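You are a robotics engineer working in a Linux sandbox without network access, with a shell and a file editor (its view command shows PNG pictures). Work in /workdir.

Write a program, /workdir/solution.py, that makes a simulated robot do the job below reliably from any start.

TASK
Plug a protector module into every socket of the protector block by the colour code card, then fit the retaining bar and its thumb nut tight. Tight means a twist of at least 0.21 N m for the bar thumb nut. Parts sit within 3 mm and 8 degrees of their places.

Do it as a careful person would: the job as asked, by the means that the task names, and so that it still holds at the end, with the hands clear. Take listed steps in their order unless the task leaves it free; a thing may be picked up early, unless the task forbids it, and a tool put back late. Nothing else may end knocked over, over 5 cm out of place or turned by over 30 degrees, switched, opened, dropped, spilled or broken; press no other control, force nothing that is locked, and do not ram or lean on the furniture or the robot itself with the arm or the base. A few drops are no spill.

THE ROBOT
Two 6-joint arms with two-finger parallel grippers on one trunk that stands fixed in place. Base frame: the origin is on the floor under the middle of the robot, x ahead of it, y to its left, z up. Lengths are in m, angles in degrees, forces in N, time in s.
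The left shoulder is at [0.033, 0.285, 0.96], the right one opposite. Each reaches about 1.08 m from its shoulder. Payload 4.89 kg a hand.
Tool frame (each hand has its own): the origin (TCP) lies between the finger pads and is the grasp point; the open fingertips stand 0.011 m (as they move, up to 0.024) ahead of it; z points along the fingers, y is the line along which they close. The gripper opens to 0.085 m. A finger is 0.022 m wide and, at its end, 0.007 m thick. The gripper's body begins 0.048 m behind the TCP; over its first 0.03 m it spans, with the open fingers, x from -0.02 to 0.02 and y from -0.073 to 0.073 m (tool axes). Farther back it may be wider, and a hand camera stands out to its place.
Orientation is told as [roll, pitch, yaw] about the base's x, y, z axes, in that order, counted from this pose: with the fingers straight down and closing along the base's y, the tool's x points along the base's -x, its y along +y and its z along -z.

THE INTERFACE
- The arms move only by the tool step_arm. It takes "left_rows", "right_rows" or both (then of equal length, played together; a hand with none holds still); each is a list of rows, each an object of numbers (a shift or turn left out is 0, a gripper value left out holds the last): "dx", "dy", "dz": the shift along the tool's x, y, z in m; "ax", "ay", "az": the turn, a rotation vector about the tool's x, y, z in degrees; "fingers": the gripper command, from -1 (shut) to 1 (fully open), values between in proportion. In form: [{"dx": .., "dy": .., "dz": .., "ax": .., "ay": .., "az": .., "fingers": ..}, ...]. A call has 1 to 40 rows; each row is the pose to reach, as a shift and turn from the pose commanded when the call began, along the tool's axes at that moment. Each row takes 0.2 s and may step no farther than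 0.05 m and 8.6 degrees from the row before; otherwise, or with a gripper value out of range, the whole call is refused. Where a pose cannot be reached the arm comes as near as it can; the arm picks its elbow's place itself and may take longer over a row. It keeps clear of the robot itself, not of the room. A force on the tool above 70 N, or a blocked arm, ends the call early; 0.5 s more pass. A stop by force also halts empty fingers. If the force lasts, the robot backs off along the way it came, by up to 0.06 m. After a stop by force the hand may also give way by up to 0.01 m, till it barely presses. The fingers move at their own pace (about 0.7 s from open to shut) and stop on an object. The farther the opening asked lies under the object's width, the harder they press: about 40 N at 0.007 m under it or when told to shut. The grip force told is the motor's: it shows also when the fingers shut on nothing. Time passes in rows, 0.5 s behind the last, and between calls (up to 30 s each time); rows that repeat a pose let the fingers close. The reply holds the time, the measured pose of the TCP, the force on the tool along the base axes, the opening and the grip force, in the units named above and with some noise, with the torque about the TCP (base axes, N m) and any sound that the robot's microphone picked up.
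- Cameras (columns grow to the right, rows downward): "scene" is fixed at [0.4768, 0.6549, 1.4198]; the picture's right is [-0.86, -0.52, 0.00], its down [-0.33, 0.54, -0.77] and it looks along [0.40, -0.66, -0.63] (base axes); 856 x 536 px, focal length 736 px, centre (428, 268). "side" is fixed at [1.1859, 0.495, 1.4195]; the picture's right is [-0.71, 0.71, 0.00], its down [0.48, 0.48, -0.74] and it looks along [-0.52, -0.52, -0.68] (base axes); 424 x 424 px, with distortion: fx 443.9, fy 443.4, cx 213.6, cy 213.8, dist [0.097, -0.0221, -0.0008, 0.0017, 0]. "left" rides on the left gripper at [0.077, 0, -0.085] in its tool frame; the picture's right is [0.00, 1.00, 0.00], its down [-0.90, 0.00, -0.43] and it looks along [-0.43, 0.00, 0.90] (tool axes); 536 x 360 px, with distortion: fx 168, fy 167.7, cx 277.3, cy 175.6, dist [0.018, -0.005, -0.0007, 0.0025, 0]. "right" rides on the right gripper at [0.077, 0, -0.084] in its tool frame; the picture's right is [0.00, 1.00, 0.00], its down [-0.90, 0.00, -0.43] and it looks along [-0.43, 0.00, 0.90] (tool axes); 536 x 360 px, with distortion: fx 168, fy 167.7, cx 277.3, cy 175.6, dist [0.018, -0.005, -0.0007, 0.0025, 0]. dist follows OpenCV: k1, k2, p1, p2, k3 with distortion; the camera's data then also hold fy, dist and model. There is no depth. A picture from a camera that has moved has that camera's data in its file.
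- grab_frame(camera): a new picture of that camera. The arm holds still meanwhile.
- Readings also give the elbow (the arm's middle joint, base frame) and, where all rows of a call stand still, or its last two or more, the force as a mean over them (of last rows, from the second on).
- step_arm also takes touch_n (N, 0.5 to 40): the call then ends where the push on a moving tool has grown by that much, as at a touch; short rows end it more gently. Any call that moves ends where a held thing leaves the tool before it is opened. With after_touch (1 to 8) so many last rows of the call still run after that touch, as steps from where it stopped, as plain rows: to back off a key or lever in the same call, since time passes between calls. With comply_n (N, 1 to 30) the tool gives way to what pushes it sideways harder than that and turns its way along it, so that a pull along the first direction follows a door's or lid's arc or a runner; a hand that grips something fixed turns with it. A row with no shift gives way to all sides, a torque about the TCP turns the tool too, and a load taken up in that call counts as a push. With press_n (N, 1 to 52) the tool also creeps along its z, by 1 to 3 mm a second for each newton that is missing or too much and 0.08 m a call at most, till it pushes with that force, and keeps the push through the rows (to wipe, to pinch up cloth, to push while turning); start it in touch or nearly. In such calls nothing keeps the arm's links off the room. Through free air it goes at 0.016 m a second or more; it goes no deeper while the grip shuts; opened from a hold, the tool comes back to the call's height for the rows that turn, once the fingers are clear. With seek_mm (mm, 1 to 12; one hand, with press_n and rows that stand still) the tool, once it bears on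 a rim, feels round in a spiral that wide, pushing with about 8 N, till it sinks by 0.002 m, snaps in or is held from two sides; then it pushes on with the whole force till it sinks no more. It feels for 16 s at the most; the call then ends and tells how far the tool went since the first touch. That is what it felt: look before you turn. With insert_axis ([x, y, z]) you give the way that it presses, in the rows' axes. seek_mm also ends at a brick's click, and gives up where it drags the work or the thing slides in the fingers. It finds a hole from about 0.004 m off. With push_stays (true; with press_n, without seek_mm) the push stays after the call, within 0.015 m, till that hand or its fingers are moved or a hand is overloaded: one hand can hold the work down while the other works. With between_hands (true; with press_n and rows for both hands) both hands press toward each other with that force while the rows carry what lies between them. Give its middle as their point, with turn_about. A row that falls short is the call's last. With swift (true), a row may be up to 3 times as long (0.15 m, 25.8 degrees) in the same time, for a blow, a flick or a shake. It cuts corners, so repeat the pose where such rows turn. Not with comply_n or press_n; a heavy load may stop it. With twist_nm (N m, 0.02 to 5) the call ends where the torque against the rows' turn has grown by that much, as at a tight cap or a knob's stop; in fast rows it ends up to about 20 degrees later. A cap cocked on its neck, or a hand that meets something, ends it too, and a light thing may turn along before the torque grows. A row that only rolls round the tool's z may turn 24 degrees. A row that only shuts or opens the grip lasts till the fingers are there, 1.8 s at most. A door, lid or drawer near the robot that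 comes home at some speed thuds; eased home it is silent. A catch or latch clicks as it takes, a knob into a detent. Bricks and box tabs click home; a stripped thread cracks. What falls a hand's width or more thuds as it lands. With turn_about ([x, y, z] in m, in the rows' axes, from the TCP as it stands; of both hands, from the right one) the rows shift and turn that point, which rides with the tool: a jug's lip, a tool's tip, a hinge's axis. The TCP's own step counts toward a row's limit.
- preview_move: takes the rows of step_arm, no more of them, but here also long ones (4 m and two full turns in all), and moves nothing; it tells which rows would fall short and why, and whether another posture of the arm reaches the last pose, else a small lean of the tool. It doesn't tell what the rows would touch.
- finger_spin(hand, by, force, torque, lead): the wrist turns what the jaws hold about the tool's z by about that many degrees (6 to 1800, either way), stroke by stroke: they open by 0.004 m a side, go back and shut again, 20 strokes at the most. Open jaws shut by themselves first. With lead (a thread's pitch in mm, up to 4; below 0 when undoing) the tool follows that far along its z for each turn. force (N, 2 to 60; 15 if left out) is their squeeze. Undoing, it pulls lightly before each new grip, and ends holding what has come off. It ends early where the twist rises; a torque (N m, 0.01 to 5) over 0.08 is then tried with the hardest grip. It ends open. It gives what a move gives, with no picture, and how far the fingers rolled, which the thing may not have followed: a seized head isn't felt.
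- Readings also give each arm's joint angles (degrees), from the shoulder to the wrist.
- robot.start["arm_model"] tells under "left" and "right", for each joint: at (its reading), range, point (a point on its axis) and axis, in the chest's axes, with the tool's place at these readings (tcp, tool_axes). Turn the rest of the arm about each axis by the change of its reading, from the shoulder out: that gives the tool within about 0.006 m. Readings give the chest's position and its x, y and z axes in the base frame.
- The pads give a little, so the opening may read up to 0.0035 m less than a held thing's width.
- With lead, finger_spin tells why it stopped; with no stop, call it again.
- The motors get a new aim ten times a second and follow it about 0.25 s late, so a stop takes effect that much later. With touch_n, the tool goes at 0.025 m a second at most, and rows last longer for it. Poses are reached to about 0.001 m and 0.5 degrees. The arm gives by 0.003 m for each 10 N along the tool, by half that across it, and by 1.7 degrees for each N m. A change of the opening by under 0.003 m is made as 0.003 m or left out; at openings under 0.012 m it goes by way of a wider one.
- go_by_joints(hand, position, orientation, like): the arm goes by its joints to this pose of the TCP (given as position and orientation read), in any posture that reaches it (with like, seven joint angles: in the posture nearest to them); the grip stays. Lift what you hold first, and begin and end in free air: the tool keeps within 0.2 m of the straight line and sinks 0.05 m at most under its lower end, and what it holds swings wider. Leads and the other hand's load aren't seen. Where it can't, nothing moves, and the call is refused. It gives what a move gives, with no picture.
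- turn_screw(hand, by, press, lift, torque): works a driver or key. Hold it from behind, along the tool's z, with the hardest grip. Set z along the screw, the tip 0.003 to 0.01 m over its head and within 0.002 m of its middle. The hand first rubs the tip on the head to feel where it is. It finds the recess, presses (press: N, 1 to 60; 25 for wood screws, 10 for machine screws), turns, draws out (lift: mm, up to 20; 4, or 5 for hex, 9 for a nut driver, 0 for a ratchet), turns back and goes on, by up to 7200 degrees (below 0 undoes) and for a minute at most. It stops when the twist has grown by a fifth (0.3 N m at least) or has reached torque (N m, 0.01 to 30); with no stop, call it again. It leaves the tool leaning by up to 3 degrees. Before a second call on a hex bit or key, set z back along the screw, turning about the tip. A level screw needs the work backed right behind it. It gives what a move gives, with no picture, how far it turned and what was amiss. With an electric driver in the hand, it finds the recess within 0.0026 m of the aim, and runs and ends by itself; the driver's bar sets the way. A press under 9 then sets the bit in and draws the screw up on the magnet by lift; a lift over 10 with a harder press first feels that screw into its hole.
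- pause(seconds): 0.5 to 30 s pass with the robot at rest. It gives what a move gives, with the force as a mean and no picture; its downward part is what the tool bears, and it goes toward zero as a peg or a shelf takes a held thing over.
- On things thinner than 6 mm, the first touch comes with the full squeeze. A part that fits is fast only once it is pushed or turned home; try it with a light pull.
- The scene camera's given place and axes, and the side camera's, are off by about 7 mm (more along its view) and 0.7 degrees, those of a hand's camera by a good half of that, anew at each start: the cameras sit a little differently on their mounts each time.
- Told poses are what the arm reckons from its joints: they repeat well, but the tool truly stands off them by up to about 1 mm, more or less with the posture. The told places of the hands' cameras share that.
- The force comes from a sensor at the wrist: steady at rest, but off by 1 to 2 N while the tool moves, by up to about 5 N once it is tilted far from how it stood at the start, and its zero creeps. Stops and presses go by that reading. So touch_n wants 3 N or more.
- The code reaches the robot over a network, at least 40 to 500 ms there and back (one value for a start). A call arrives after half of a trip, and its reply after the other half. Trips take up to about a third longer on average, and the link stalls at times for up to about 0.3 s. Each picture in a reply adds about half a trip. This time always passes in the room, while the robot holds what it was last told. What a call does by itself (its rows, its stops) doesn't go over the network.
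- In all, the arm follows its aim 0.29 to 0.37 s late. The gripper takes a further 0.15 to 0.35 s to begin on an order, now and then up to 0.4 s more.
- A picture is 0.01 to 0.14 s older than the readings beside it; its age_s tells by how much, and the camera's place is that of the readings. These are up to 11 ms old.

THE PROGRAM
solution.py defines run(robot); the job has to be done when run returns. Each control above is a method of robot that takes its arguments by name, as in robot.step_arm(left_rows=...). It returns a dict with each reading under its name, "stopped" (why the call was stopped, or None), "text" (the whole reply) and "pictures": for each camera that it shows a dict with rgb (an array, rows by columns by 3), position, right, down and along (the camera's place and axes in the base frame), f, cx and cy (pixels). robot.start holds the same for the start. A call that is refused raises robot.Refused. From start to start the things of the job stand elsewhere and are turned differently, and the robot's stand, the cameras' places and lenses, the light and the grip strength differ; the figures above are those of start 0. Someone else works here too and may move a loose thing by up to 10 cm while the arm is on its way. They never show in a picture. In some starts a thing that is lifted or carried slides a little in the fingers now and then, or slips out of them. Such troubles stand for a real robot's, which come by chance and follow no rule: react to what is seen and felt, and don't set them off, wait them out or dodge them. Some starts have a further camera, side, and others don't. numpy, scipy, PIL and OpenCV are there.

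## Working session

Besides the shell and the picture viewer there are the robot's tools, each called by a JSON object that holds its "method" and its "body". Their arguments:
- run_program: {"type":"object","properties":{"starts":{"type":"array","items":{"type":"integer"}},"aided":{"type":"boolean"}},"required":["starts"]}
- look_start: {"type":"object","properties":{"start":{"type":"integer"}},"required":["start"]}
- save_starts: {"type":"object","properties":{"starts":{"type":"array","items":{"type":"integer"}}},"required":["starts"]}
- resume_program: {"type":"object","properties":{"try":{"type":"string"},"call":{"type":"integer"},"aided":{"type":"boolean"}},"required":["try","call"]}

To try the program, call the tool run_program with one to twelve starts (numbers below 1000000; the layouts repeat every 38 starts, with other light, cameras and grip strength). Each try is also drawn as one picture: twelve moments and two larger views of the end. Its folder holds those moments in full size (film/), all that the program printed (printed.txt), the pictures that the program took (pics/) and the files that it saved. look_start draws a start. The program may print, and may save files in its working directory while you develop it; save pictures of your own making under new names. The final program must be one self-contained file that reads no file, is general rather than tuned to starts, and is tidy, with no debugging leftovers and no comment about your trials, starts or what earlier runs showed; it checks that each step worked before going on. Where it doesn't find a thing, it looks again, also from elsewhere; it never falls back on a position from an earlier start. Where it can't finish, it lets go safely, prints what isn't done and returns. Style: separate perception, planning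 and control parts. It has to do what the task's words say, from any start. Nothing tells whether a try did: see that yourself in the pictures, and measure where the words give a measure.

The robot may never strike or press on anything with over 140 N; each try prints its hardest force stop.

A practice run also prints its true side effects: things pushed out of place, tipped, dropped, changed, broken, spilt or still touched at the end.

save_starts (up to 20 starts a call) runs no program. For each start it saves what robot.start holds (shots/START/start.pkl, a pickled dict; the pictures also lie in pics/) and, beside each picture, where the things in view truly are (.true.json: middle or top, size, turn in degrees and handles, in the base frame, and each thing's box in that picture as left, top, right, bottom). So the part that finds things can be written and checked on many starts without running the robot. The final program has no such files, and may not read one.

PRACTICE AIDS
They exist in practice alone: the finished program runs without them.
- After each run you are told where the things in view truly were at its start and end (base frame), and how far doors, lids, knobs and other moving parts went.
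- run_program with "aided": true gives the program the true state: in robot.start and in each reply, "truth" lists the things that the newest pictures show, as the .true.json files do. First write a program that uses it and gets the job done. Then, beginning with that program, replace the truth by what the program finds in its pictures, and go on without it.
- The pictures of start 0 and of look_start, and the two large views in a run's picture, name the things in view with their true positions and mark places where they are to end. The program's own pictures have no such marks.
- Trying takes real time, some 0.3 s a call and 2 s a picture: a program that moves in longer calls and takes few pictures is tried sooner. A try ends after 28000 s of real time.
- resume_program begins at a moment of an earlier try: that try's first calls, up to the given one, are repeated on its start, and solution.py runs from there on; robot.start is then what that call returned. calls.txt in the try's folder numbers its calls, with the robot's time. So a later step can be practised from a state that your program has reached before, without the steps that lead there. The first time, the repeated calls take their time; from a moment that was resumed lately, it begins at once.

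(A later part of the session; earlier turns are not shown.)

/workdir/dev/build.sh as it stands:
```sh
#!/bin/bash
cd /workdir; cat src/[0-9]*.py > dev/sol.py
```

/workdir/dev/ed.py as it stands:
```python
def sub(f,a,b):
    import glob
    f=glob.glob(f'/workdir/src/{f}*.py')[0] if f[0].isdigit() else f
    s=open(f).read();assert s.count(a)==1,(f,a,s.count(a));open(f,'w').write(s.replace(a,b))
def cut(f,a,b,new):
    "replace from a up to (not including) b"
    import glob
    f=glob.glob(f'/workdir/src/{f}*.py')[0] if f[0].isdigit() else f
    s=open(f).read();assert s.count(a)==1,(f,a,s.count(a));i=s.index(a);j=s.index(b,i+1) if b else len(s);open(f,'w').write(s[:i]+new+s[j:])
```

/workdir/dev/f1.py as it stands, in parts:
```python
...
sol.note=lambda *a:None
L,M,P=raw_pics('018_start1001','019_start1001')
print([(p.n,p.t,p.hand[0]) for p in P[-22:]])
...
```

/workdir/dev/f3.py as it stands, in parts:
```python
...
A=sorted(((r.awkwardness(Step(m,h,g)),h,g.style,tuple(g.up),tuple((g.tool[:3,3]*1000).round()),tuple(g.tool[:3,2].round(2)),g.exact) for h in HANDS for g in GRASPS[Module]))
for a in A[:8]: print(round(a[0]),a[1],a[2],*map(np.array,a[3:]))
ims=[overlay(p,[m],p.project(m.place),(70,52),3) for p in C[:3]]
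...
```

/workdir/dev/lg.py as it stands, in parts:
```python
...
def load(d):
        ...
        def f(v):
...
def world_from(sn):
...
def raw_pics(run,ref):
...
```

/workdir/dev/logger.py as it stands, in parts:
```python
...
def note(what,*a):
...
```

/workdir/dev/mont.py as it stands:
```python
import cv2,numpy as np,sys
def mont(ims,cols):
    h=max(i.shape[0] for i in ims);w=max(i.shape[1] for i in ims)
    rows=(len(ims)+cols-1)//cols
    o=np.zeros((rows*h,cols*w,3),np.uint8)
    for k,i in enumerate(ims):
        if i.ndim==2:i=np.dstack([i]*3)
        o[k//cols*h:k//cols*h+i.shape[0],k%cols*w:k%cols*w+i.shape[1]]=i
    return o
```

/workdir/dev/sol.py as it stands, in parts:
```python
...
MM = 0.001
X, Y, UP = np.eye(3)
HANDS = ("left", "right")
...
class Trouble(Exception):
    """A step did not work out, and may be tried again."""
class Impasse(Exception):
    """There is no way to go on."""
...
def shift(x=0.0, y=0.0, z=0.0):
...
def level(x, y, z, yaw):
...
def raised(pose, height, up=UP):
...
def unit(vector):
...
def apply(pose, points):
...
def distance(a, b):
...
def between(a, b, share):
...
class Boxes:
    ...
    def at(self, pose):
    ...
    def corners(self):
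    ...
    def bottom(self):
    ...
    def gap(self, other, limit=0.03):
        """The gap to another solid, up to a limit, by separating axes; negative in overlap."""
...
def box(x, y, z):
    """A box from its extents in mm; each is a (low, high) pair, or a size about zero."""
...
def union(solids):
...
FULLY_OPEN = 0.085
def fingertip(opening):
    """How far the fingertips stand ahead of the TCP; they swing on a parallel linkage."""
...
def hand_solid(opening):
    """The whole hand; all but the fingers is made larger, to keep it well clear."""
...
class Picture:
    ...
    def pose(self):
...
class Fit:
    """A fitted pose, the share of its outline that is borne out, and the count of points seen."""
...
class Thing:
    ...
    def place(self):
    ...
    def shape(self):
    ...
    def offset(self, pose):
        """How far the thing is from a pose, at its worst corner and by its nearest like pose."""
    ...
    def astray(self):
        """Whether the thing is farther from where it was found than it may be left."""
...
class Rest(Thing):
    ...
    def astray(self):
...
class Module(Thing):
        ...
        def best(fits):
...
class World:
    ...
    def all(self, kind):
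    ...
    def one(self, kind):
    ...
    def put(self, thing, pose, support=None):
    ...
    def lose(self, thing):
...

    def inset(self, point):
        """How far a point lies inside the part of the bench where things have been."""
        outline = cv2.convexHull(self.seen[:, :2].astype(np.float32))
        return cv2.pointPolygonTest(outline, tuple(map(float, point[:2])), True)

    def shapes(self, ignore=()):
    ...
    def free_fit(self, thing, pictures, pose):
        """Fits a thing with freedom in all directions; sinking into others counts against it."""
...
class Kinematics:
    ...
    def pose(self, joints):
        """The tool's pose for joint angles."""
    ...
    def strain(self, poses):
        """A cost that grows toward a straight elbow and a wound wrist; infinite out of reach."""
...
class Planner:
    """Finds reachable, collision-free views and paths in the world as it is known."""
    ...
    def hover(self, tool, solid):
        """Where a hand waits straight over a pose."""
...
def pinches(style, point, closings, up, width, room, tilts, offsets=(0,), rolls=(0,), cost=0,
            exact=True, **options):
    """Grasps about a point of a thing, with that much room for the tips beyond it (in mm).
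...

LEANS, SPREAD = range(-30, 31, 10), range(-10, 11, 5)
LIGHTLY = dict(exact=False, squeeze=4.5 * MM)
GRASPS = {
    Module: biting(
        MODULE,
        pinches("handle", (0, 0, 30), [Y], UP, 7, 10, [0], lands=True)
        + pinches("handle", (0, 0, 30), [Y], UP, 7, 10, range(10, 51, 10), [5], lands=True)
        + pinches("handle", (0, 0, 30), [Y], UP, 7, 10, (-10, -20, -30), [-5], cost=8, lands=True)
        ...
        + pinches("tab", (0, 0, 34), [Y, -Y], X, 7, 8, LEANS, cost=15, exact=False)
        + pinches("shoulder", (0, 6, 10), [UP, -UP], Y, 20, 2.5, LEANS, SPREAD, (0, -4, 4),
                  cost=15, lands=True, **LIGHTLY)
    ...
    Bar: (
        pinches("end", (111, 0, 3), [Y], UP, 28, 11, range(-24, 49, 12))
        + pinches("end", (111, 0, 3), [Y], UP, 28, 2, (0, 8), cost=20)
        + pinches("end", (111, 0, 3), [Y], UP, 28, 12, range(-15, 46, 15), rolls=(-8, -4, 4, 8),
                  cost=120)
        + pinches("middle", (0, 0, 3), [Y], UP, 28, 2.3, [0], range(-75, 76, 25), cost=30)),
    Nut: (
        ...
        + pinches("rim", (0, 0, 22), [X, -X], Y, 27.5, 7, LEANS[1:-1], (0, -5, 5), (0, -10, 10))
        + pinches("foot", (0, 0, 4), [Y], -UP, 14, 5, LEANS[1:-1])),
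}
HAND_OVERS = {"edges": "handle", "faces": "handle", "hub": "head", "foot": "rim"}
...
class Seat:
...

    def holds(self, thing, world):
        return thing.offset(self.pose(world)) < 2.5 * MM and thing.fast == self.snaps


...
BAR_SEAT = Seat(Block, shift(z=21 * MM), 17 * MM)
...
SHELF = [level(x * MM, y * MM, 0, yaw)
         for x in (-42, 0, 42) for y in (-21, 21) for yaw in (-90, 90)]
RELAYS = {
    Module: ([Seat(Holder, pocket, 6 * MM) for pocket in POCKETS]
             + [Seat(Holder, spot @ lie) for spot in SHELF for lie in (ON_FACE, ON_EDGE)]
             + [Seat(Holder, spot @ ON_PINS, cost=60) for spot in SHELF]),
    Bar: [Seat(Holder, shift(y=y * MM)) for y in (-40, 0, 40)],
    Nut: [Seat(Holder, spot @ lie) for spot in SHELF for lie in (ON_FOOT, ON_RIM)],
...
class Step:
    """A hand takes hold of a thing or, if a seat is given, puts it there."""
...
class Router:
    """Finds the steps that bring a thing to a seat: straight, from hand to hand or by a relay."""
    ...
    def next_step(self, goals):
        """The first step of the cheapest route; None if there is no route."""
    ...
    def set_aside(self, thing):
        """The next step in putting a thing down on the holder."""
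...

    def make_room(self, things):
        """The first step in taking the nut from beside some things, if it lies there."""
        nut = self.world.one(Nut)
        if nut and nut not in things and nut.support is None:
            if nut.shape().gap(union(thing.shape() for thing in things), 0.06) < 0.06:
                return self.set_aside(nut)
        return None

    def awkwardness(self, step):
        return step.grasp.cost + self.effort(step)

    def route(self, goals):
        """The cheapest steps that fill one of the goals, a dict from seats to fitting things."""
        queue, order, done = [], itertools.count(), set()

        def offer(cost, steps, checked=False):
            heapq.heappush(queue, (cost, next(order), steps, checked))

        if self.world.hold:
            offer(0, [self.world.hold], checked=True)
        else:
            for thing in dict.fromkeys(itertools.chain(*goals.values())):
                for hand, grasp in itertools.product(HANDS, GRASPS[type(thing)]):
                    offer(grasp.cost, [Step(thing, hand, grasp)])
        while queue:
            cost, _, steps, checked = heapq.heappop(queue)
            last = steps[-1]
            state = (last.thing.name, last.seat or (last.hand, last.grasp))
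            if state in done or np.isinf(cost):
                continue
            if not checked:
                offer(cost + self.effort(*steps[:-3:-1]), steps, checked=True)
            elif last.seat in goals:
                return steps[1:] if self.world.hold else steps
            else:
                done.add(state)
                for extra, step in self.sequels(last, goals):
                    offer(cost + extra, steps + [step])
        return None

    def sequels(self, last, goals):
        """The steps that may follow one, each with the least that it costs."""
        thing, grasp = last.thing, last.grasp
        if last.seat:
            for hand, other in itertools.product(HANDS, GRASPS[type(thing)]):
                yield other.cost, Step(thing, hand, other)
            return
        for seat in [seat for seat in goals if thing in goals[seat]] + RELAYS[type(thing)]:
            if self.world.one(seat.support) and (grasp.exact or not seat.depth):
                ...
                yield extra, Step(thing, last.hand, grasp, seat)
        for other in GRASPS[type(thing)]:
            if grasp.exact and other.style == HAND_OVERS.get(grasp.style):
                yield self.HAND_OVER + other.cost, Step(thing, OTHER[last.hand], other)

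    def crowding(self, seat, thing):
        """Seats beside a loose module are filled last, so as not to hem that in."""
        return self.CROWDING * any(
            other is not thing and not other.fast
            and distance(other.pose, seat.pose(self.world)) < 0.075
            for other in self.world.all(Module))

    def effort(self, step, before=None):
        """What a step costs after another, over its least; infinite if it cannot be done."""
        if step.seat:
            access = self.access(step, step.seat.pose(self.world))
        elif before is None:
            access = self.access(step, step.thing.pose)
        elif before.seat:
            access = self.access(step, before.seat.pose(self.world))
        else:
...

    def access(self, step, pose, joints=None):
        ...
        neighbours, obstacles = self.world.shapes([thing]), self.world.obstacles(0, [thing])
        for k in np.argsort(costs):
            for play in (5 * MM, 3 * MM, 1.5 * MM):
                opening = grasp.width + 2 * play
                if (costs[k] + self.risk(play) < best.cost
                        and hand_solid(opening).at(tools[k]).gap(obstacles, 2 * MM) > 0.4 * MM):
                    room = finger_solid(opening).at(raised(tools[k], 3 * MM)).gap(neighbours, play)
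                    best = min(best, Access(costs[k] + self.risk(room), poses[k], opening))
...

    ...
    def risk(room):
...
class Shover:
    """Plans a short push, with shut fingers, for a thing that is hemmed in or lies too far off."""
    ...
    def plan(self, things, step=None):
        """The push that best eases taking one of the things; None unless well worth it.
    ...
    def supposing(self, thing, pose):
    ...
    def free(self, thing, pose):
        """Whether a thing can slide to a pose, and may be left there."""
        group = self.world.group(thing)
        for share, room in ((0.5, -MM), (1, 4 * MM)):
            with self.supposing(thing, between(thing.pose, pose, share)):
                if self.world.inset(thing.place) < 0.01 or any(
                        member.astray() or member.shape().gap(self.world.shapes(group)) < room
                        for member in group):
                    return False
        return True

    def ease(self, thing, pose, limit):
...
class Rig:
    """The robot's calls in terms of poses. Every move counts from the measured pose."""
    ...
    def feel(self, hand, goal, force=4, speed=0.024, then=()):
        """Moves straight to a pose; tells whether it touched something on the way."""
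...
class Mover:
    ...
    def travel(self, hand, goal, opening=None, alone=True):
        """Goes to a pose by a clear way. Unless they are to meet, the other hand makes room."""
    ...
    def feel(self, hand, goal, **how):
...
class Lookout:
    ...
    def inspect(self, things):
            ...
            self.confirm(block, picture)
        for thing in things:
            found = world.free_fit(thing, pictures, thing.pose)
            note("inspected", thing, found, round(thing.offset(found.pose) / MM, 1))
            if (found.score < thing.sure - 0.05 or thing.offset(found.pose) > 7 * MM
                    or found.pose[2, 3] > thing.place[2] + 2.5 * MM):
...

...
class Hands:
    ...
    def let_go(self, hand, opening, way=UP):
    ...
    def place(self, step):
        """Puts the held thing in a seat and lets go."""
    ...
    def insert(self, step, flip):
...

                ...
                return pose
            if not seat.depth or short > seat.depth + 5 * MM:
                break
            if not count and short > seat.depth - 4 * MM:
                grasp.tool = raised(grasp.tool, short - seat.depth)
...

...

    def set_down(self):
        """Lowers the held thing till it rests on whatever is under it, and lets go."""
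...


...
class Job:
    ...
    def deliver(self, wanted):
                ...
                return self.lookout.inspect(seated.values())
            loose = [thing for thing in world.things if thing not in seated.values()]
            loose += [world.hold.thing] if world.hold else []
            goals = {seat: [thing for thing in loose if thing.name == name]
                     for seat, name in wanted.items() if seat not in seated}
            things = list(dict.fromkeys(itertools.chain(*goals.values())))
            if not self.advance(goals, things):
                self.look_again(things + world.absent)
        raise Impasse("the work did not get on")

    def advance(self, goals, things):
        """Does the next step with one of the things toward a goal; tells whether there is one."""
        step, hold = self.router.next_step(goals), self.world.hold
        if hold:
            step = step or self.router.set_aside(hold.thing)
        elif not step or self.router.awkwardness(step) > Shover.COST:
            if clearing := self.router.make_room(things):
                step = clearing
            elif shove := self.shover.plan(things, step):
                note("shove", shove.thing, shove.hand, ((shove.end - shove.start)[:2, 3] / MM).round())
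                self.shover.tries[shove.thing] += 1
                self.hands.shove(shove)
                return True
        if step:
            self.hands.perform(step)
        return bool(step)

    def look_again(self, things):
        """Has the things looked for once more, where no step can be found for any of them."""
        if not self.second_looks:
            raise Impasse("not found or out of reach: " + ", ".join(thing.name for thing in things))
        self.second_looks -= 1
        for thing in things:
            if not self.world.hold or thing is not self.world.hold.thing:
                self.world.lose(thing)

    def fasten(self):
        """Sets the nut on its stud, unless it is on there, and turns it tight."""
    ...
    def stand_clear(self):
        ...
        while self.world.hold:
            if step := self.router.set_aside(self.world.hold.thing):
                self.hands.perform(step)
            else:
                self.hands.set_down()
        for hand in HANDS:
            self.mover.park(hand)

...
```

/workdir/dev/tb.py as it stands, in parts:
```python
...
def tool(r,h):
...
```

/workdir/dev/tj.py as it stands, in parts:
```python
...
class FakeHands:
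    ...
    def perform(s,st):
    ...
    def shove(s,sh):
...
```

```bash
cd /workdir/dev; python3 - <<'E'
from ed import *
# grasps from the diagonals, finer and deeper grasps on the bar
sub('44','''LEANS, SPREAD = range(-30, 31, 10), range(-10, 11, 5)
''','''def slanting(style, point, closing, side, width, room):
    """Grasps for a thing that leans, from half way between a side and either end."""
    return [grasp for end in (UP, -UP) for grasp in pinches(
        style, point, [closing, -closing], unit(side + end), width, room, range(-30, 31, 15),
        (0, -8, 8), (0, -12, 12), cost=20, exact=False)]


LEANS, SPREAD = range(-30, 31, 10), range(-10, 11, 5)
''')
sub('44','''        + pinches("shoulder",''','''        + pinches("tab", (0, 0, 34), [X], UP, 19, 2, LEANS, (0, -7, 7), cost=15, exact=False)
        + slanting("edges", (0, 0, 10), X, Y, 20, 2) + slanting("faces", (0, 0, 10), Y, X, 16, 2)
        + slanting("tab", (0, 0, 32), X, Y, 19, 2) + slanting("tab", (0, 0, 32), Y, X, 7, 2)
        + pinches("shoulder",''')
sub('44','''        pinches("end", (111, 0, 3), [Y], UP, 28, 11, range(-24, 49, 12))
''','''        pinches("end", (111, 0, 3), [Y], UP, 28, 11, range(-24, 25, 12))
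        + pinches("end", (111, 0, 3), [Y], UP, 28, 14.5, (36, 48))
        + pinches("end", (111, 0, 3), [Y], UP, 28, 11, (36, 48), cost=15)
''')
sub('44','range(-75, 76, 25), cost=30)','range(-91, 92, 7), cost=30)')
sub('44','''        + pinches("foot", (0, 0, 4), [Y], -UP, 14, 5, LEANS[1:-1])),''','''        + pinches("foot", (0, 0, 4), [Y], -UP, 14, 5, LEANS[1:-1])
        + slanting("rim", (0, 0, 19.5), X, Y, 27.5, 3)),''')
sub('44','''        for k in np.argsort(costs):
            for play in (5 * MM, 3 * MM, 1.5 * MM):
                opening = grasp.width + 2 * play
                if (costs[k] + self.risk(play) < best.cost
                        and hand_solid(opening).at(tools[k]).gap(obstacles, 2 * MM) > 0.4 * MM):
''','''        bite = box(22, grasp.width / MM, (-38, 0)).at(shift(z=fingertip(grasp.width)))
        alike = union(other.shape() for other in self.world.all(Module) if other is not thing)
        for k in np.argsort(costs):
            for play in (5 * MM, 3 * MM, 1.5 * MM):
                opening = grasp.width + 2 * play
                if (costs[k] + self.risk(play) < best.cost
                        and hand_solid(opening).at(tools[k]).gap(obstacles, 2 * MM) > 0.4 * MM
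                        and bite.at(tools[k]).gap(alike, 2 * MM) > MM):
''')
E
./build.sh; python3 - <<'E'
from lg import *
for k,v in GRASPS.items(): print(k.__name__,len(v),Counter(g.style for g in v))
print([(round(g.tool[0,3]*1e3),round(g.cost)) for g in GRASPS[Bar] if g.style=='middle'])
E
sed -i 's/round(a\[0\])/np.round(a[0])/' f3.py; python3 f3.py; python3 f1.py | sed -n 2,3p | cut -c1-100; cat tj.py
```

```text
Module 1702 Counter({'tab': 639, 'edges': 528, 'faces': 290, 'ends': 122, 'shoulder': 114, 'handle': 9})
Bar 58 Counter({'end': 31, 'middle': 27})
Nut 314 Counter({'rim': 270, 'hub': 30, 'head': 9, 'foot': 5})
[(91, 858), (84, 736), (77, 623), (70, 520), (63, 427), (56, 344), (49, 270), (42, 206), (35, 152), (28, 108), (21, 74), (14, 50), (7, 35), (0, 30), (-7, 35), (-14, 50), (-21, 74), (-28, 108), (-35, 152), (-42, 206), (-49, 270), (-56, 344), (-63, 427), (-70, 520), (-77, 623), (-84, 736), (-91, 858)]
0.6654443704584951 274 [[ 0.991  0.131  0.005 -0.051]
 [-0.096  0.752 -0.652  0.011]
 [-0.089  0.646  0.758  0.007]
 [ 0.     0.     0.     1.   ]]
28.0 left edges [0.    0.707 0.707] [ 0. 16. 26.] [ 0.   -0.71 -0.71] False
32.0 left edges [0.    0.707 0.707] [ 0. 13. 32.] [ 0.   -0.5  -0.87] False
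34.0 left edges [0.    0.707 0.707] [ 0. 21. 20.] [ 0.   -0.71 -0.71] False
40.0 left edges [0.    0.707 0.707] [ 0. 18. 26.] [ 0.   -0.5  -0.87] False
40.0 left tab [0.    0.707 0.707] [ 0. 21. 42.] [ 0.   -0.71 -0.71] False
56.0 left edges [0.    0.707 0.707] [ 0. 13. 32.] [ 0.   -0.26 -0.97] False
76.0 left edges [0.    0.707 0.707] [-5. 18. 28.] [ 0.21 -0.69 -0.69] False
84.0 left edges [0.    0.707 0.707] [-6. 14. 35.] [ 0.2  -0.49 -0.85] False
None
None
# offline run of the job logic with perfect hands
from tq import *
import sol
sol.note=lambda *a:None
class FakeHands:
    def __init__(s,j): s.j=j;s.o=[]
    def perform(s,st):
        w=s.j.world;e=s.j.router.effort(st,w.hold)
        s.o.append((' |'+st.thing.name[:5] if not w.hold else '')+desc(st)+('[%.0f]'%e if e>30 else ''))
        if st.seat: w.hold=None;st.thing.fast=st.seat.snaps;w.put(st.thing,st.seat.pose(w),w.one(st.seat.support))
        else: w.lift(st)
    def shove(s,sh):
        s.o.append(' |SHOVE %s %s %s'%(sh.thing.name,sh.hand,((sh.end-sh.start)[:2,3]*1e3).round()));s.j.world.move(sh.thing,sh.pose)
    def search(s):pass
    def inspect(s,t):pass
def job(s,w):
    j=Job.__new__(Job);j.world=w;j.router=Router(Planner(start(s),w,{}));j.shover=Shover(j.router);j.lookout=j.hands=FakeHands(j);j.second_looks=0;return j
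if __name__=='__main__':
  for s in eval(sys.argv[1]):
    w=world_of(s);j=job(s,w);t0=time.time();W=[{k:f'{c} module' for k,c in zip(SOCKET_SEATS,WANT)},{BAR_SEAT:Bar.name},{NUT_SEAT:Nut.name}]
    if len(sys.argv)>2:
        W=W[1:]
        for m,k in zip(w.all(Module),SOCKET_SEATS): w.put(m,k.pose(w),w.one(Block));m.fast=True
    try:
        for want in W: j.deliver(want)
    except Impasse as e: j.hands.o.append(' IMPASSE %s'%e)
    print(s,'%.0fs'%(time.time()-t0),''.join(j.hands.o),flush=True)
```

```bash
cd /workdir/dev; python3 - <<'E'
from ed import *
sub('44','''        + pinches("middle", (0, 0, 3), [Y], UP, 28, 2.3, [0], range(-91, 92, 7), cost=30)),''',
'''        + [grasp for x in range(-96, 97, 8) for grasp in pinches(
            "middle", (x, 0, 3), [Y], UP, 28, 2.2, range(-36, 49, 12), cost=30 + abs(x))]),''')
E
./build.sh; cat > f4.py <<'E'
from lg import *
import sol
sol.note=lambda *a:None
L=load('019_start1001')
E=[e for e in L if e['kind']=='pic' and 'inspect' in e['where']]
w=world_from(E[0]['world'])
for m in w.all(Module): m.fast=True
bar=w.one(Bar);w.one(Rest).support=None
w.put(bar,level(.914,-.03,w.bench,-87))
pl=Planner(L[0]['start'],w,{});r=Router(pl)
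A=sorted(((r.awkwardness(Step(bar,h,g)),h,g.style,tuple((g.tool[:3,3]*1000).round()),tuple(g.tool[:3,2].round(2)),g.exact) for h in HANDS for g in GRASPS[Bar]))
for a in A[:8]: print(np.round(a[0]),a[1],a[2],*map(np.array,a[3:]))
t=time.time();R=r.route({BAR_SEAT:[bar]});print(time.time()-t)
for s in R or (): print(s.hand,s.grasp.style,s.grasp.cost,s.seat and s.seat.offset[:3,3])
E
python3 f4.py; cat tq.py | head -40
```

```text
118.0 right middle [-29.   0.  27.] [-0.41  0.   -0.91] True
118.0 right middle [29.  0. 27.] [ 0.41  0.   -0.91] True
119.0 right middle [-31.   0.  26.] [-0.59  0.   -0.81] True
119.0 right middle [31.  0. 26.] [ 0.59  0.   -0.81] True
128.0 right middle [-39.   0.  26.] [-0.59  0.   -0.81] True
128.0 right middle [39.  0. 26.] [ 0.59  0.   -0.81] True
139.0 right middle [-47.   0.  26.] [-0.59  0.   -0.81] True
139.0 right middle [47.  0. 26.] [ 0.59  0.   -0.81] True
0.34413766860961914
right middle 84.4 None
right middle 84.4 [ 0.   -0.04  0.  ]
left end 0.0 None
left end 0.0 [0.    0.    0.021]
from lg import *
from tr import *
def world_of(s):
    T=truth(s);w=World();g=lambda n:next((t for t in T if n in t['name']),None)
    b=g('protector block');B=level(*b['centre'][:2],.764,b['yaw']);w.put(Block(B),B)
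    c=g('card');C=level(*c['centre'][:2],.74,c['yaw']) if c else level(b['centre'][0]+.123,b['centre'][1]+.04,.74,-90);w.put(Card(C),C)
    ms=[t for t in T if 'protector module' in t['name']];ups=[t for t in ms if t['tilt']<9];U=np.array([t['centre'][:2] for t in ups]);h=g('holder')
    if h: H=level(*h['centre'][:2],.76,h['yaw'])
    else:
        C=[level(*U[0],.76,ups[0]['yaw'])@shift(-p[0,3],-p[1,3]) for p in POCKETS]
        H=min(C,key=lambda H:round(norm((H@POCKETS)[:,None,:2,3]-U,axis=2).min(0).sum(),2)*10+abs(H[0,3]-B[0,3])+abs(H[1,3]-B[1,3]+.255))
    hold=Holder(H);w.put(hold,H)
    b=g('retaining bar');P=level(*b['centre'][:2],.75,b['yaw']);w.put(Bar(P),P);w.put(Rest(P),P,w.one(Bar))
    n=g('nut');P=shift(*n['centre'][:2],.74);w.put(Nut(P),P)
    cols=list(np.random.default_rng(s).permutation(WANT))
    for t in ms:
        if t['tilt']<9: P=level(*t['centre'][:2],.754,t['yaw']);w.put(Module(P,cols.pop()),P,hold)
        else:
            lie=ON_EDGE if t['centre'][2]>.7495 else ON_FACE;P=turn('z',t['yaw']+180)@lie;P=shift(*(np.array(t['centre'])-apply(P,(0,0,.0145)))[:2],.74)@P;w.put(Module(P,cols.pop()),P)
    return w
WANT=[dict(V='black',D='blue',A='red',S='green')[c] for c in 'VDVASVAVSDVD']
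def desc(st):
    t=st.grasp.tool;til=np.degrees(np.arcsin(st.grasp.up@t[:3,0]));rol=np.degrees(np.arcsin(st.grasp.up@t[:3,1]))
    if st.seat: return '>'+('S' if st.seat.support is Block else 'P' if st.seat.depth else 'shelf')
    return ' %s:%s%s%s'%(st.hand[0].upper(),st.grasp.style[:3],'%+.0f'%til if abs(til)>1 else '','r%.0f'%rol if abs(rol)>1 else '')
if __name__=='__main__':
  for s in eval(sys.argv[1]):
    w=world_of(s);R=Router(Planner(start(s),w,{}));t0=time.time();o=[]
    for want in ({k:f'{c} module' for k,c in zip(SOCKET_SEATS,WANT)},{BAR_SEAT:Bar.name},{NUT_SEAT:Nut.name}):
        while want:
            r=R.route({k:[t for t in w.things if t.name==n and not isinstance(t.support,Block)] for k,n in want.items()})
            T=[t for t in w.things if t.name in want.values() and not isinstance(t.support,Block)];t1=time.time();sh=Shover(R).plan(T,r and r[0])
            if r is None or sh:
                if sh is None: o.append('NO ROUTE %s'%[(t.name,t.place.round(2)) for t in T]);break
                o.append('SHOVE %s %s %s lean%.0f x%s %.0fs'%(sh.thing.name,sh.hand,((sh.end-sh.start)[:2,3]*1e3).round(),np.degrees(np.arccos(-sh.start[2,2])),sh.start[:2,0].round(),time.time()-t1));w.move(sh.thing,sh.pose)
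                if len(o)>12: break
                continue
            e=max(R.effort(b,a) for a,b in zip([None]+r,r))
            d=''.join(map(desc,r))+('[%.0f]'%e if e>25 else '')
            if e>35 or isinstance(r[0].thing,Bar):o.append(d)
```

```bash
cd /workdir/dev; python3 - <<'E'
from ed import *
sub('44','''range(-36, 49, 12), cost=30 + abs(x))]),''','''range(-36, 49, 12), cost=60 + abs(x),
            exact=False)]),''')
cut('44','''    def make_room(self, things):''','''    def awkwardness''','''    def make_room(self, things, kind):
        """The first step in taking the nearest thing of a kind from beside some things, if any."""
        hemmed = union(thing.shape() for thing in things)
        gaps = {other: other.shape().gap(hemmed, 0.06) for other in self.world.all(kind)
                if other not in things and not isinstance(other.support, Holder)}
        steps = (self.set_aside(other) for other in sorted(gaps, key=gaps.get) if gaps[other] < 0.06)
        return next(filter(None, steps), None)

    def clearing(self):
        """The tool's pose that has the held thing, turned as it is, on the holder's freest spot."""
        hold, holder = self.world.hold, self.world.one(Holder)
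        shape, others = hold.thing.shape(), self.world.shapes([holder])
        foot = np.r_[shape.corners().mean((0, 1))[:2], shape.bottom()]
        tool = hold.thing.pose @ hold.grasp.tool
        solid, rooms = shape + hand_solid(hold.grasp.width).at(tool), []
        for spot in SHELF if holder else ():
            move = shift(*apply(holder.pose, spot[:3, 3]) - foot)
            if np.isfinite(self.planner.arms[hold.hand].strain(raised(move @ tool, 0.06))):
                rooms.append(Fit(solid.at(move).gap(others) - abs(spot[0, 3]) / 10, move @ tool))
        return max(rooms).pose if rooms else None

''')
sub('44','''        """Seats beside a loose module are filled last, so as not to hem that in."""
        return self.CROWDING * any(
            other is not thing and not other.fast
            and distance(other.pose, seat.pose(self.world)) < 0.075
            for other in self.world.all(Module))
''','''        """Seats beside a loose module are filled last, so as not to hem that in.

        Of the others, those far from the holder come first, so that little is carried over them.
        """
        loose = [other for other in self.world.all(Module) if other is not thing and not other.fast]
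        holder = self.world.one(Holder) or thing
        return (self.CROWDING * seat.crowds(loose, self.world)
                + 100 * max(0, 0.5 - distance(seat.pose(self.world), holder.pose)))
''')
sub('44','''    def holds(self, thing, world):''','''    def crowds(self, things, world):
        return any(distance(thing.pose, self.pose(world)) < 0.075 for thing in things)

    def holds(self, thing, world):''')
sub('46','''        """Whether a thing can slide to a pose, and may be left there."""
        group = self.world.group(thing)
        for share, room in ((0.5, -MM), (1, 4 * MM)):
            with self.supposing(thing, between(thing.pose, pose, share)):
                if self.world.inset(thing.place) < 0.01 or any(
                        member.astray() or member.shape().gap(self.world.shapes(group)) < room
                        for member in group):
                    return False
        return True
''','''        """Whether a thing can slide to a pose, along what it touches, and may be left there."""
        group = self.world.group(thing)
        others = [other.shape() for other in self.world.things if other not in group]

        def gaps():
            body = union(member.shape() for member in group)
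            return np.array([body.gap(other, 5 * MM) for other in others])

        touching = np.maximum(gaps() - 0.5 * MM, -4 * MM)
        for share, room in ((0.5, -MM), (1, 4 * MM)):
            with self.supposing(thing, between(thing.pose, pose, share)):
                if (self.world.inset(thing.place) < 0.01 or any(member.astray() for member in group)
                        or (gaps() < np.minimum(room, touching)).any()):
                    return False
        return True
''')
sub('25','''    def inset(self, point):''','''    def strays(self):
        """The loose modules that lie on the block or against it."""
        block = union(block.shape() for block in self.all(Block))
        return [module for module in self.all(Module)
                if not module.fast and module.shape().gap(block) < 3 * MM]

    def inset(self, point):''')
cut('70','''            loose = [thing for thing in world.things if thing not in seated.values()]''','''    def look_again''','''            loose = [thing for thing in world.things if thing not in seated.values()]
            loose += [world.hold.thing] if world.hold else []
            strays = world.strays()
            goals = {seat: [thing for thing in (strays if seat.crowds(strays, world) else loose)
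                            if thing.name == name]
                     for seat, name in wanted.items() if seat not in seated}
            things = strays or list(dict.fromkeys(itertools.chain(*goals.values())))
            if world.hold:
                self.unload(goals)
            elif not self.advance(goals, things):
                self.look_again(things + world.absent)
        raise Impasse("the work did not get on")

    def unload(self, goals):
        """Does the next step with the held thing: toward a goal, or else toward putting it down."""
        if step := self.router.next_step(goals) or self.router.set_aside(self.world.hold.thing):
            self.hands.perform(step)
        else:
            self.hands.set_down(self.router.clearing())

    def advance(self, goals, things):
        """Picks a thing up for a goal, or makes one of some things easier to take, if it can."""
        step = self.router.next_step(goals)
        if not step or self.router.awkwardness(step) > Shover.COST:
            if clearing := self.router.make_room(things, Nut):
                step = clearing
            elif shove := self.shover.plan(things, step):
                note("shove", shove.thing, shove.hand, ((shove.end - shove.start)[:2, 3] / MM).round())
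                self.shover.tries[shove.thing] += 1
                self.hands.shove(shove)
                return True
        if step := step or self.router.make_room(self.world.strays(), Module):
            self.hands.perform(step)
        return bool(step)

''')
sub('70','''        for thing in things:
            if not self.world.hold or thing is not self.world.hold.thing:
                self.world.lose(thing)
''','''        for thing in things:
            self.world.lose(thing)
''')
sub('70','''            if step := self.router.set_aside(self.world.hold.thing):
                self.hands.perform(step)
            else:
                self.hands.set_down()
''','''            self.unload({})
''')
cut('64','''    def set_down(self):''',None,'''    def set_down(self, tool=None):
        """Lowers the held thing, here or over a pose, till it rests on something, and lets go."""
        hold = self.world.hold
        if tool is not None:
            self.mover.travel(hold.hand, self.planner.hover(tool, self.mover.solid(hold.hand)))
        self.world.hold = None
        self.rig.feel(hold.hand, raised(self.rig.pose(hold.hand),
                                        self.world.bench - hold.thing.shape().bottom()))
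        self.world.lose(hold.thing)
        self.let_go(hold.hand, hold.grasp.width + 6 * MM)


''')
sub('64','''            if not seat.depth or short > seat.depth + 5 * MM:
                break
''','''            if not seat.depth:
                self.set_down()
                raise Trouble(f"the {step.thing.name} touched down early")
            if short > seat.depth + 5 * MM:
                break
''')
E
./build.sh; (timeout 550 python3 tj.py 'range(0,19)' b > /tmp/a.txt 2>&1 & timeout 550 python3 tj.py 'range(19,38)' b > /tmp/b.txt 2>&1; wait); cat /tmp/a.txt /tmp/b.txt | sed 's/ |thumb.*//' | cut -c1-150
```

```text
0 0s  |retai R:end>S
1 0s  |retai R:end>S
2 0s  |retai R:end+24>S
3 0s  |retai R:end>S
4 0s  |retai R:end>S
5 0s  |retai R:end+12>S
6 2s  |SHOVE retaining bar right [-55.  -4.] |retai R:end+24>shelf |retai L:end>S
7 0s  |retai R:end>S
8 0s  |retai R:end>S
9 0s  |retai R:end>S
10 0s  |retai R:end+12>S
11 2s  |SHOVE retaining bar right [-46.  -3.] |retai R:end+24>S
12 0s  |retai R:end+12>S
13 0s  |retai R:end+24>S
14 0s  |retai R:end>S
15 0s  |retai R:end+12>S
16 0s  |retai R:end+24>S
17 2s  |SHOVE retaining bar right [-46.   1.] |retai R:end+12>S
18 0s  |retai R:end>S
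19 11s 
20 0s  |retai R:end+24>S
21 2s  |SHOVE retaining bar right [-36.   2.] |retai R:end+24>shelf[40] |retai L:end>S
22 0s  |retai R:end>S
23 0s  |retai R:end>S
24 2s  |SHOVE retaining bar right [-56.  -1.] |retai R:end+12>S
25 0s  |retai R:end>S
26 2s  |SHOVE retaining bar right [-46.   0.] |retai R:end+24>shelf |retai L:end>S
27 1s  |SHOVE retaining bar right [-46.   0.] |retai R:end+24>S
28 0s  |retai R:end>S
29 0s  |retai L:end>S
30 2s  |SHOVE retaining bar right [-46.  -2.] |retai R:end+24>S
31 2s  |SHOVE retaining bar right [-46.   1.] |retai R:end+24>S
32 2s  |SHOVE retaining bar right [-46.  -5.] |retai R:end+24>S
33 2s  |SHOVE retaining bar right [-46.   2.] |retai R:end+24>S
34 2s  |SHOVE retaining bar right [-55.  -5.] |retai R:end+24>S
35 2s  |SHOVE retaining bar right [-36.  -1.] |retai R:end+12>shelf |retai L:end>S
36 2s  |SHOVE retaining bar right [-36.   2.] |retai R:end+24>S
37 1s  |SHOVE retaining bar right [-36.   3.] |retai R:end+24>S
```

```bash
cd /workdir/dev; python3 - <<'E'
from ed import *
sub('44','''        if self.world.hold:
            offer(0, [self.world.hold], checked=True)
        else:
            for thing in dict.fromkeys(itertools.chain(*goals.values())):
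                for hand, grasp in itertools.product(HANDS, GRASPS[type(thing)]):
                    offer(grasp.cost, [Step(thing, hand, grasp)])
''','''        for thing in dict.fromkeys(itertools.chain(*goals.values())):
            if not self.world.hold:
                for hand, grasp in itertools.product(HANDS, GRASPS[type(thing)]):
                    offer(grasp.cost, [Step(thing, hand, grasp)])
            elif thing is self.world.hold.thing:
                offer(0, [self.world.hold], checked=True)
''')
E
cat > inj.py <<'E'

# ---- injected slips (development only) ----
import traceback as _tb2
_callI=Rig.call;_RNG=np.random.default_rng();_LEFT=dict(Module=3,Nut=1,Bar=1);_PROB=dict(Module=.35,Nut=.8,Bar=.8)
def _inject(self,control,**kw):
    w=_STATE['job'].world;h=w.hold;where=[f.name for f in _tb2.extract_stack()]
    rows=h and kw.get(h.hand+'_rows')
    if (rows and 'travel' in where and 'place' in where and norm([rows[-1][k] for k in('dx','dy','dz')])>.08 and _LEFT[k:=type(h.thing).__name__]
            and sum(m.fast for m in w.all(Module))>=3 and _RNG.random()<_PROB[k]):
        _LEFT[k]-=1;i=int(_RNG.uniform(.2 if k=='Bar' else .5,1)*(len(rows)-2))
        rows=rows[:i+3]
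        for r in rows[i:]: r['fingers']=float(2*(h.grasp.width+7*MM)/FULLY_OPEN-1)
        _callI(self,control,**{h.hand+'_rows':rows})
        print('INJECT',h.thing.name,h.grasp.style,(self.pose(h.hand)@inv(h.grasp.tool))[:3,3].round(3))
        self.reading['stopped']='the held thing left the tool';return self.reading['stopped']
    return _callI(self,control,**kw)
Rig.call=_inject
E
./build.sh; python3 tj.py '[19]' b | cut -c1-300; (timeout 500 python3 tj.py '[0,6,19,21]' > /tmp/a.txt 2>&1 & timeout 500 python3 tj.py '[26,35,13,24]' > /tmp/b.txt 2>&1; wait); cat /tmp/a.txt /tmp/b.txt | sed 's/|[a-z ]\{5\} /|/g' | cut -c1-520
cat > f5.py <<'E'
from lg import *
L,M,P=raw_pics('018_start1011','019_start1011')
E=[e for e in L if e['kind']=='pic' and 'inspect' in e['where']]
w=world_from(E[0]['world'])
print([(p.n,round(p.t),p.hand[0]) for p in P[-32:]])
for a,b in zip(P[-32:],P[-31:]):
    if distance(a.tool,E[0]['tool'])<.06 and b.n==a.n+2:
        print(a.n,[(m.colour[:3],round(float(f.score),2),round(m.offset(f.pose)*1e3,1),round((f.pose[2,3]-m.place[2])*1e3,1)) for m in w.all(Module) if m.colour=='black' for f in [w.free_fit(m,[a,b],m.pose)]])
E
python3 f5.py | sed 's/np.float64//g'; grep -h "inspected" ../runs/01[679]*/out.txt | awk '{print $4,$5,$6}' | sed 's#/.*##' | sort -k3 -n | head -8
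```

```text
19 3s  |thumb R:hea-10>shelf |SHOVE retaining bar right [-65.  -5.] |retai R:end+24>shelf |retai R:end+48>S |thumb L:hea-10>S
0 154s  |L:han>S |L:han>S |L:han>S |L:han+10>S |R:han>S |R:han>S |R:han+10>S |L:han+20>S |L:tab>shelf |R:edg+10 L:han+10>S |R:tab>shelf |R:edg+10 L:han+10>S |R:sho>shelf |R:edg+10 L:han>S |R:end>shelf |R:edg+10 L:han>S |R:end>S |R:hea-10>S
6 66s  |L:han>S |L:han+20>S |L:han+20>S |L:han+30>S |L:han+20>S |R:edg+10 L:han>S |R:han+30>S |L:han+40>S |R:edg L:han+10>S |R:han+20>P |L:han+10>S |L:tab-20>shelf |R:edg L:han>S |R:sho-20>shelf |R:edg+10 L:han>S |SHOVE retaining bar right [-55.  -4.] |R:end+24>shelf |L:end>S |R:hea-30>S
19 57s  |L:han>S |L:han>S |L:han>S |L:han+10>S |L:han+20>S |L:han+10>S |L:han+30>S |L:han+40>S |R:han+40>S |R:edg[40] L:han+10>S |R:sho-20>shelf |R:edg L:han>S |R:sho-30>shelf |R:edg L:han>S |R:hea-10>shelf |SHOVE retaining bar right [-65.  -5.] |R:end+24>shelf |R:end+48>S |L:hea-10>S
21 55s  |L:han+10>S |L:han+10>S |L:han+10>S |L:han+20>S |L:han+10>S |L:han+30>S |L:han+30>S |L:han+30>S |R:edg-20 L:han>S |R:han+30>P |L:han+10>S |R:end>shelf |R:edg L:han>S |R:sho-30>shelf |R:edg+10 L:han>S |SHOVE retaining bar right [-36.   2.] |R:end+24>shelf[40] |L:end>S |L:hea-20>S
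26 110s  |L:han>S |L:han+10>S |L:han+10>S |L:han+10>S |L:han+20>S |L:han+30>S |R:edg L:han+10>S |R:rim>shelf |L:han+50>S |L:han+40>S[44] |L:sho-10>shelf |R:edg+10 L:han+10>S |L:tab-20>shelf |R:edg L:han>S |R:sho-30>shelf |R:edg+10 L:han>S |SHOVE retaining bar right [-46.   0.] |R:end+24>shelf |L:end+8>S |R:hub L:hea-10>S
35 112s  |L:han+20>S |L:han+20>S |L:han+20>S |L:han+30>S |R:edg L:han+10>S |L:han+30>S |L:han+40>S |R:han+40>S |R:han+20>P |L:han+10>S |R:tab>shelf |R:edg+10 L:han>S |R:end>shelf |R:edg+10 L:han+10>S |R:end>shelf |R:edg+10 L:han>S |SHOVE retaining bar right [-36.  -1.] |R:end+12>shelf |L:end>S |L:hea-30>S
13 86s  |L:han>S |L:han+10>S |L:han+20>S |L:han+10>S |L:han+20>S |R:han+10>S |R:han+30>S |L:han+30>S |R:edg+10 L:han+10>S |R:edg[31] L:han>S |R:tab>shelf |R:edg+10 L:han>S |R:end-20>shelf |R:edg+10 L:han>S |R:end+24>S |R:hea-20>S
24 77s  |L:han+20>S |R:han+20>S |R:han+10>S |L:han+30>S |R:han+30>S |R:fac L:han+10>S |R:edg L:han>S |R:han+40>S |R:han+40>S |R:han+40>S[33] |R:end>shelf |R:edg+10 L:han+10>S |R:han+20>P |L:han+10>S[33] |SHOVE retaining bar right [-56.  -1.] |R:end+12>S |R:hea-20>S
[(222, 539, 'r'), (228, 552, 'r'), (245, 589, 'l'), (252, 604, 'l'), (254, 608, 'l'), (256, 612, 'l'), (258, 614, 'l'), (260, 616, 'l'), (262, 619, 'l'), (264, 632, 'l'), (266, 635, 'l'), (268, 640, 'l'), (270, 644, 'l'), (272, 649, 'l'), (274, 656, 'l'), (281, 668, 'l'), (287, 682, 'l'), (289, 686, 'l'), (292, 695, 'r'), (297, 704, 'r'), (299, 708, 'r'), (303, 716, 'r'), (307, 722, 'r'), (309, 725, 'r'), (311, 728, 'r'), (317, 741, 'r'), (321, 747, 'r'), (327, 757, 'r'), (329, 760, 'r'), (332, 768, 'l'), (341, 956, 'l'), (343, 959, 'l')]
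252 [('bla', 0.74, (2.8), (-1.5)), ('bla', 0.77, (5.5), (-2.6)), ('bla', 0.94, (1.9), (1.1)), ('bla', 0.87, (3.2), (0.9)), ('bla', 0.75, (1.6), (0.8))]
258 [('bla', 0.76, (1.1), (-0.5)), ('bla', 0.88, (1.5), (-0.1)), ('bla', 0.86, (1.2), (-0.5)), ('bla', 0.87, (1.7), (0.2)), ('bla', 0.86, (1.1), (0.2))]
268 [('bla', 0.69, (1.7), (-0.4)), ('bla', 0.84, (1.0), (0.5)), ('bla', 0.83, (1.5), (1.0)), ('bla', 0.87, (1.6), (0.3)), ('bla', 0.69, (1.4), (-0.6))]
270 [('bla', 0.75, (2.3), (0.8)), ('bla', 0.76, (1.0), (0.6)), ('bla', 0.75, (1.4), (-0.1)), ('bla', 0.86, (3.5), (0.6)), ('bla', 0.67, (4.4), (0.2))]
272 [('bla', 0.66, (2.1), (-1.4)), ('bla', 0.7, (6.0), (-1.2)), ('bla', 0.74, (5.1), (-2.6)), ('bla', 0.61, (2.8), (0.3)), ('bla', 0.64, (2.9), (-0.7))]
thumb nut 0.61
thumb nut 0.67
black module 0.68
black module 0.68
black module 0.68
black module 0.68
black module 0.68
thumb nut 0.68
```

```bash
cd /workdir/dev; python3 - <<'E'
from ed import *
cut('44','''    def crowding(self, seat, thing):''','''    def effort''','''    def delays(self, thing, seats):
        """The cost of each seat for being filled with a thing now, rather than later.

        Seats beside a loose module come last, so as not to hem that in. Of the others, those far
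        from the holder come first, so that little has to be carried over filled ones.
        """
        loose = [other for other in self.world.all(Module) if other is not thing and not other.fast]
        source = (self.world.one(Holder) or thing).pose
        ways = {seat: distance(seat.pose(self.world), source) for seat in seats}
        return {seat: self.CROWDING * seat.crowds(loose, self.world)
                + 60 * (max(ways.values()) - way) for seat, way in ways.items()}

''')
cut('44','''        for seat in [seat for seat in goals if thing in goals[seat]] + RELAYS''','''        for other in GRASPS[type(thing)]:
            if grasp.exact and''','''        for seat, extra in seats.items():
            if grasp.exact or not seat.depth:
                yield extra, Step(thing, last.hand, grasp, seat)
''')
sub('44','''    def sequels(self, last, goals):
        """The steps that may follow one, each with the least that it costs."""''','''    def sequels(self, last, seats):
        """The steps that may follow one, each with the least that it costs."""''')
cut('44','''    def delays(self, thing, seats):''','''    def effort''','''    def seats(self, thing, goals):
        """The goals and relays that a thing may go to, each with its cost.

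        Goals beside a loose module come last, so as not to hem that in. Of the others, those far
        from the thing come first, so that little has to be carried over filled ones.
        """
        world = self.world
        loose = [other for other in world.all(Module) if other is not thing and not other.fast]
        ways = {seat: distance(seat.pose(world), thing.pose) for seat in goals
                if world.one(seat.support)}
        costs = {seat: self.RELAY * (seat not in goals) + seat.cost
                 for seat in RELAYS[type(thing)] if world.one(seat.support)}
        for seat, way in ways.items():
            if thing in goals[seat] and seat not in costs:
                costs[seat] = (self.CROWDING * seat.crowds(loose, world)
                               + 60 * (max(ways.values()) - way))
        return costs

''')
sub('44','''        for thing in dict.fromkeys(itertools.chain(*goals.values())):
            if not self.world.hold:''','''        seats = {thing: self.seats(thing, goals) for thing in itertools.chain(*goals.values())}
        for thing in seats:
            if not self.world.hold:''')
sub('44','self.sequels(last, goals)','self.sequels(last, seats[last.thing])')
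E
./build.sh; python3 -m cProfile -s cumtime tj.py '[0]' | head -30 | cut -c1-200
```

```text
0 133s  |red m L:han>S |black L:han>S |black L:han>S |black R:han>S |blue  L:han+10>S |blue  R:han>S |green R:han+10>S |red m L:han+20>S |green R:sho>shelf |green R:edg+10 L:han+10>S |black L:tab>shel
         165592298 function calls (165575438 primitive calls) in 133.284 seconds

   Ordered by: cumulative time

   ncalls  tottime  percall  cumtime  percall filename:lineno(function)
    537/1    0.005    0.000  134.254  134.254 {built-in method builtins.exec}
        1    0.000    0.000  134.254  134.254 tj.py:1(<module>)
        3    0.003    0.001  133.001   44.334 sol.py:2527(deliver)
       40    0.636    0.016  132.816    3.320 sol.py:1642(next_step)
       40    2.227    0.056  132.180    3.305 sol.py:1676(route)
   256829    0.625    0.000  123.153    0.000 sol.py:1738(effort)
   256380    4.891    0.000  119.454    0.000 sol.py:1751(access)
       18    0.000    0.000   98.072    5.448 sol.py:2556(advance)
       22    0.000    0.000   34.832    1.583 sol.py:2549(unload)
937787/937784    5.442    0.000   30.622    0.000 sol.py:185(union)
   348670   13.417    0.000   28.767    0.000 sol.py:155(gap)
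   142981    1.744    0.000   26.949    0.000 sol.py:1370(strain)
   113461    1.046    0.000   26.892    0.000 sol.py:1231(obstacles)
   142981    7.399    0.000   25.187    0.000 sol.py:1336(joints)
  5984752    8.732    0.000   21.403    0.000 sol.py:122(at)
   228270    0.669    0.000   20.250    0.000 sol.py:1228(shapes)
  5120524    1.327    0.000   19.355    0.000 sol.py:943(shape)
   448716    7.167    0.000   19.006    0.000 numeric.py:1556(cross)
  8427213    6.207    0.000   17.873    0.000 sol.py:115(__init__)
  4107344    1.251    0.000   16.086    0.000 sol.py:1229(<genexpr>)
  1346148    2.919    0.000   10.614    0.000 numeric.py:1482(moveaxis)
   566861    3.313    0.000   10.339    0.000 sol.py:173(box)
  3218847    9.426    0.000    9.426    0.000 {method 'reduce' of 'numpy.ufunc' objects}
 18079913    7.336    0.000    7.336    0.000 {built-in method numpy.array}
```

```bash
cd /workdir/dev; python3 - <<'E'
from ed import *
cut('44','''    def seats(self, thing, goals):''','''    def effort''','''    def seats(self, thing, goals):
        """The vacant goals and relays that a thing may go to, each with its cost.

        Goals beside a loose module come last, so as not to hem that in. Of the others, those far
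        from the thing come first, so that little has to be carried over filled ones.
        """
        world = self.world
        loose = [other for other in world.all(Module) if other is not thing and not other.fast]
        costs = {seat: self.CROWDING * seat.crowds(loose, world)
                 - 60 * distance(seat.pose(world), thing.pose)
                 for seat in goals if thing in goals[seat] and seat.vacant(thing, world)}
        return costs | {seat: self.RELAY + seat.cost
                        for seat in RELAYS[type(thing)] if seat.vacant(thing, world)}

''')
cut('44','''        seats = {thing: self.seats(thing, goals) for thing in''','''        while queue:''','''        things = dict.fromkeys(itertools.chain(*goals.values()))
        seats = {thing: self.seats(thing, goals) for thing in things}
        for thing, costs in seats.items():
            ends = [seat for seat in costs if seat in goals]
            least = min((costs[seat] for seat in ends), default=np.inf)
            for seat in ends:
                costs[seat] -= least  # counted at the first step, which shortens the search
            if not self.world.hold:
                for hand, grasp in itertools.product(HANDS, GRASPS[type(thing)]):
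                    offer(least + grasp.cost, [Step(thing, hand, grasp)])
            elif thing is self.world.hold.thing:
                offer(least, [self.world.hold], checked=True)
''')
sub('44','''        if step.seat:
            around = self.world.shapes([thing, self.world.one(step.seat.support)])
            if thing.solid.at(pose).gap(around) < (-MM if step.seat.depth else 2.5 * MM):
                return best
''','')
sub('44','''    def crowds(self, things, world):''','''    def vacant(self, thing, world):
        support, room = world.one(self.support), -MM if self.depth else 2.5 * MM
        return support and thing.solid.at(self.pose(world)).gap(
            world.shapes([thing, support])) >= room

    def crowds(self, things, world):''')
E
./build.sh; (timeout 500 python3 tj.py '[0,6,19,21]' > /tmp/a.txt 2>&1 & timeout 500 python3 tj.py '[26,35,13,24]' > /tmp/b.txt 2>&1; wait); cat /tmp/a.txt /tmp/b.txt | sed 's/|[a-z ]\{5\} /|/g' | cut -c1-420
```

```text
0 84s  |L:han>S |L:han>S |R:han>S |L:han>S |L:han+10>S |R:han+10>S |R:han>S |L:han+20>S |R:sho>shelf |R:edg+10 L:han+10>S |R:end>shelf |R:edg+10 L:han+10>S |R:tab>shelf |R:edg+10 L:han+10>S |L:tab>shelf |R:edg+10 L:han>S |R:end>S |R:hea-10>S
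6 35s  |L:han>S |L:han+20>S |L:han+20>S |L:han+20>S |L:han+30>S |L:han+40>S |R:han+30>S |R:edg+10 L:han>S |R:edg L:han+10>S |R:han+20>P |L:han+10>S |L:tab-20>shelf |R:edg L:han>S |R:sho-20>shelf |R:edg+10 L:han>S |SHOVE retaining bar right [-55.  -4.] |R:end+24>shelf |L:end>S |R:hea-30>S
19 30s  |L:han>S |L:han>S |L:han>S |L:han+10>S |L:han+20>S |L:han+10>S |L:han+30>S |L:han+40>S |R:han+40>S |R:edg[40] L:han+10>S |R:sho-20>shelf |R:edg L:han>S |R:sho-30>shelf |R:edg L:han>S |R:hea-10>shelf |SHOVE retaining bar right [-65.  -5.] |R:end+24>shelf |R:end+48>S |L:hea-10>S
21 29s  |L:han+10>S |L:han+10>S |L:han+10>S |L:han+20>S |L:han+10>S |L:han+30>S |L:han+30>S |L:han+30>S |R:edg-20 L:han>S |R:han+30>P |L:han+10>S |R:end>shelf |R:edg L:han>S |R:sho-30>shelf |R:edg+10 L:han>S |SHOVE retaining bar right [-36.   2.] |R:end+24>shelf[40] |L:end>S |L:hea-20>S
26 48s  |L:han>S |L:han+10>S |L:han+10>S |L:han+10>S |L:han+20>S |L:han+30>S |R:edg L:han+10>S |R:hea-10>shelf |L:han+50>S |L:han+40>S[44] |L:end>shelf |R:edg+10 L:han>S |L:tab-20>shelf |R:edg+10 L:han>S |L:sho-30>shelf |R:edg+10 L:han+10>S |SHOVE retaining bar right [-46.   0.] |R:end+24>shelf |L:end+8>S |L:hea-10>S
35 61s  |L:han+20>S |L:han+20>S |L:han+20>S |L:han+30>S |R:edg L:han+10>S |R:han+40>S |L:han+30>S |L:han+40>S |R:han+20>P |L:han>S |R:end>shelf |R:edg+10 L:han+10>S |R:tab>shelf |R:edg+10 L:han+10>S |R:end>shelf |R:edg+10 L:han>S |SHOVE retaining bar right [-36.  -1.] |R:end+12>shelf |L:end>S |L:hea-30>S
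13 37s  |L:han+10>S |L:han>S |R:han+10>S |L:han+20>S |L:han+10>S |R:han+10>S |R:han+30>S |L:han+30>S |R:edg+10 L:han>S |R:edg-10 L:han+20>S |R:tab>shelf |R:edg+10 L:han>S |R:end-20>shelf |R:edg+10 L:han>S |R:end+24>S |R:hea-20>S
24 40s  |R:han+20>S |R:han+10>S |L:han+20>S |L:han+30>S |R:han+30>S |R:fac L:han+10>S |R:edg L:han>S |R:han+40>S |R:han+40>S |R:han+40>S[33] |R:han>P |L:han+10>S[33] |R:end>shelf |R:edg+10 L:han+10>S |SHOVE retaining bar right [-56.  -1.] |R:end+12>S |R:hea-20>S
```

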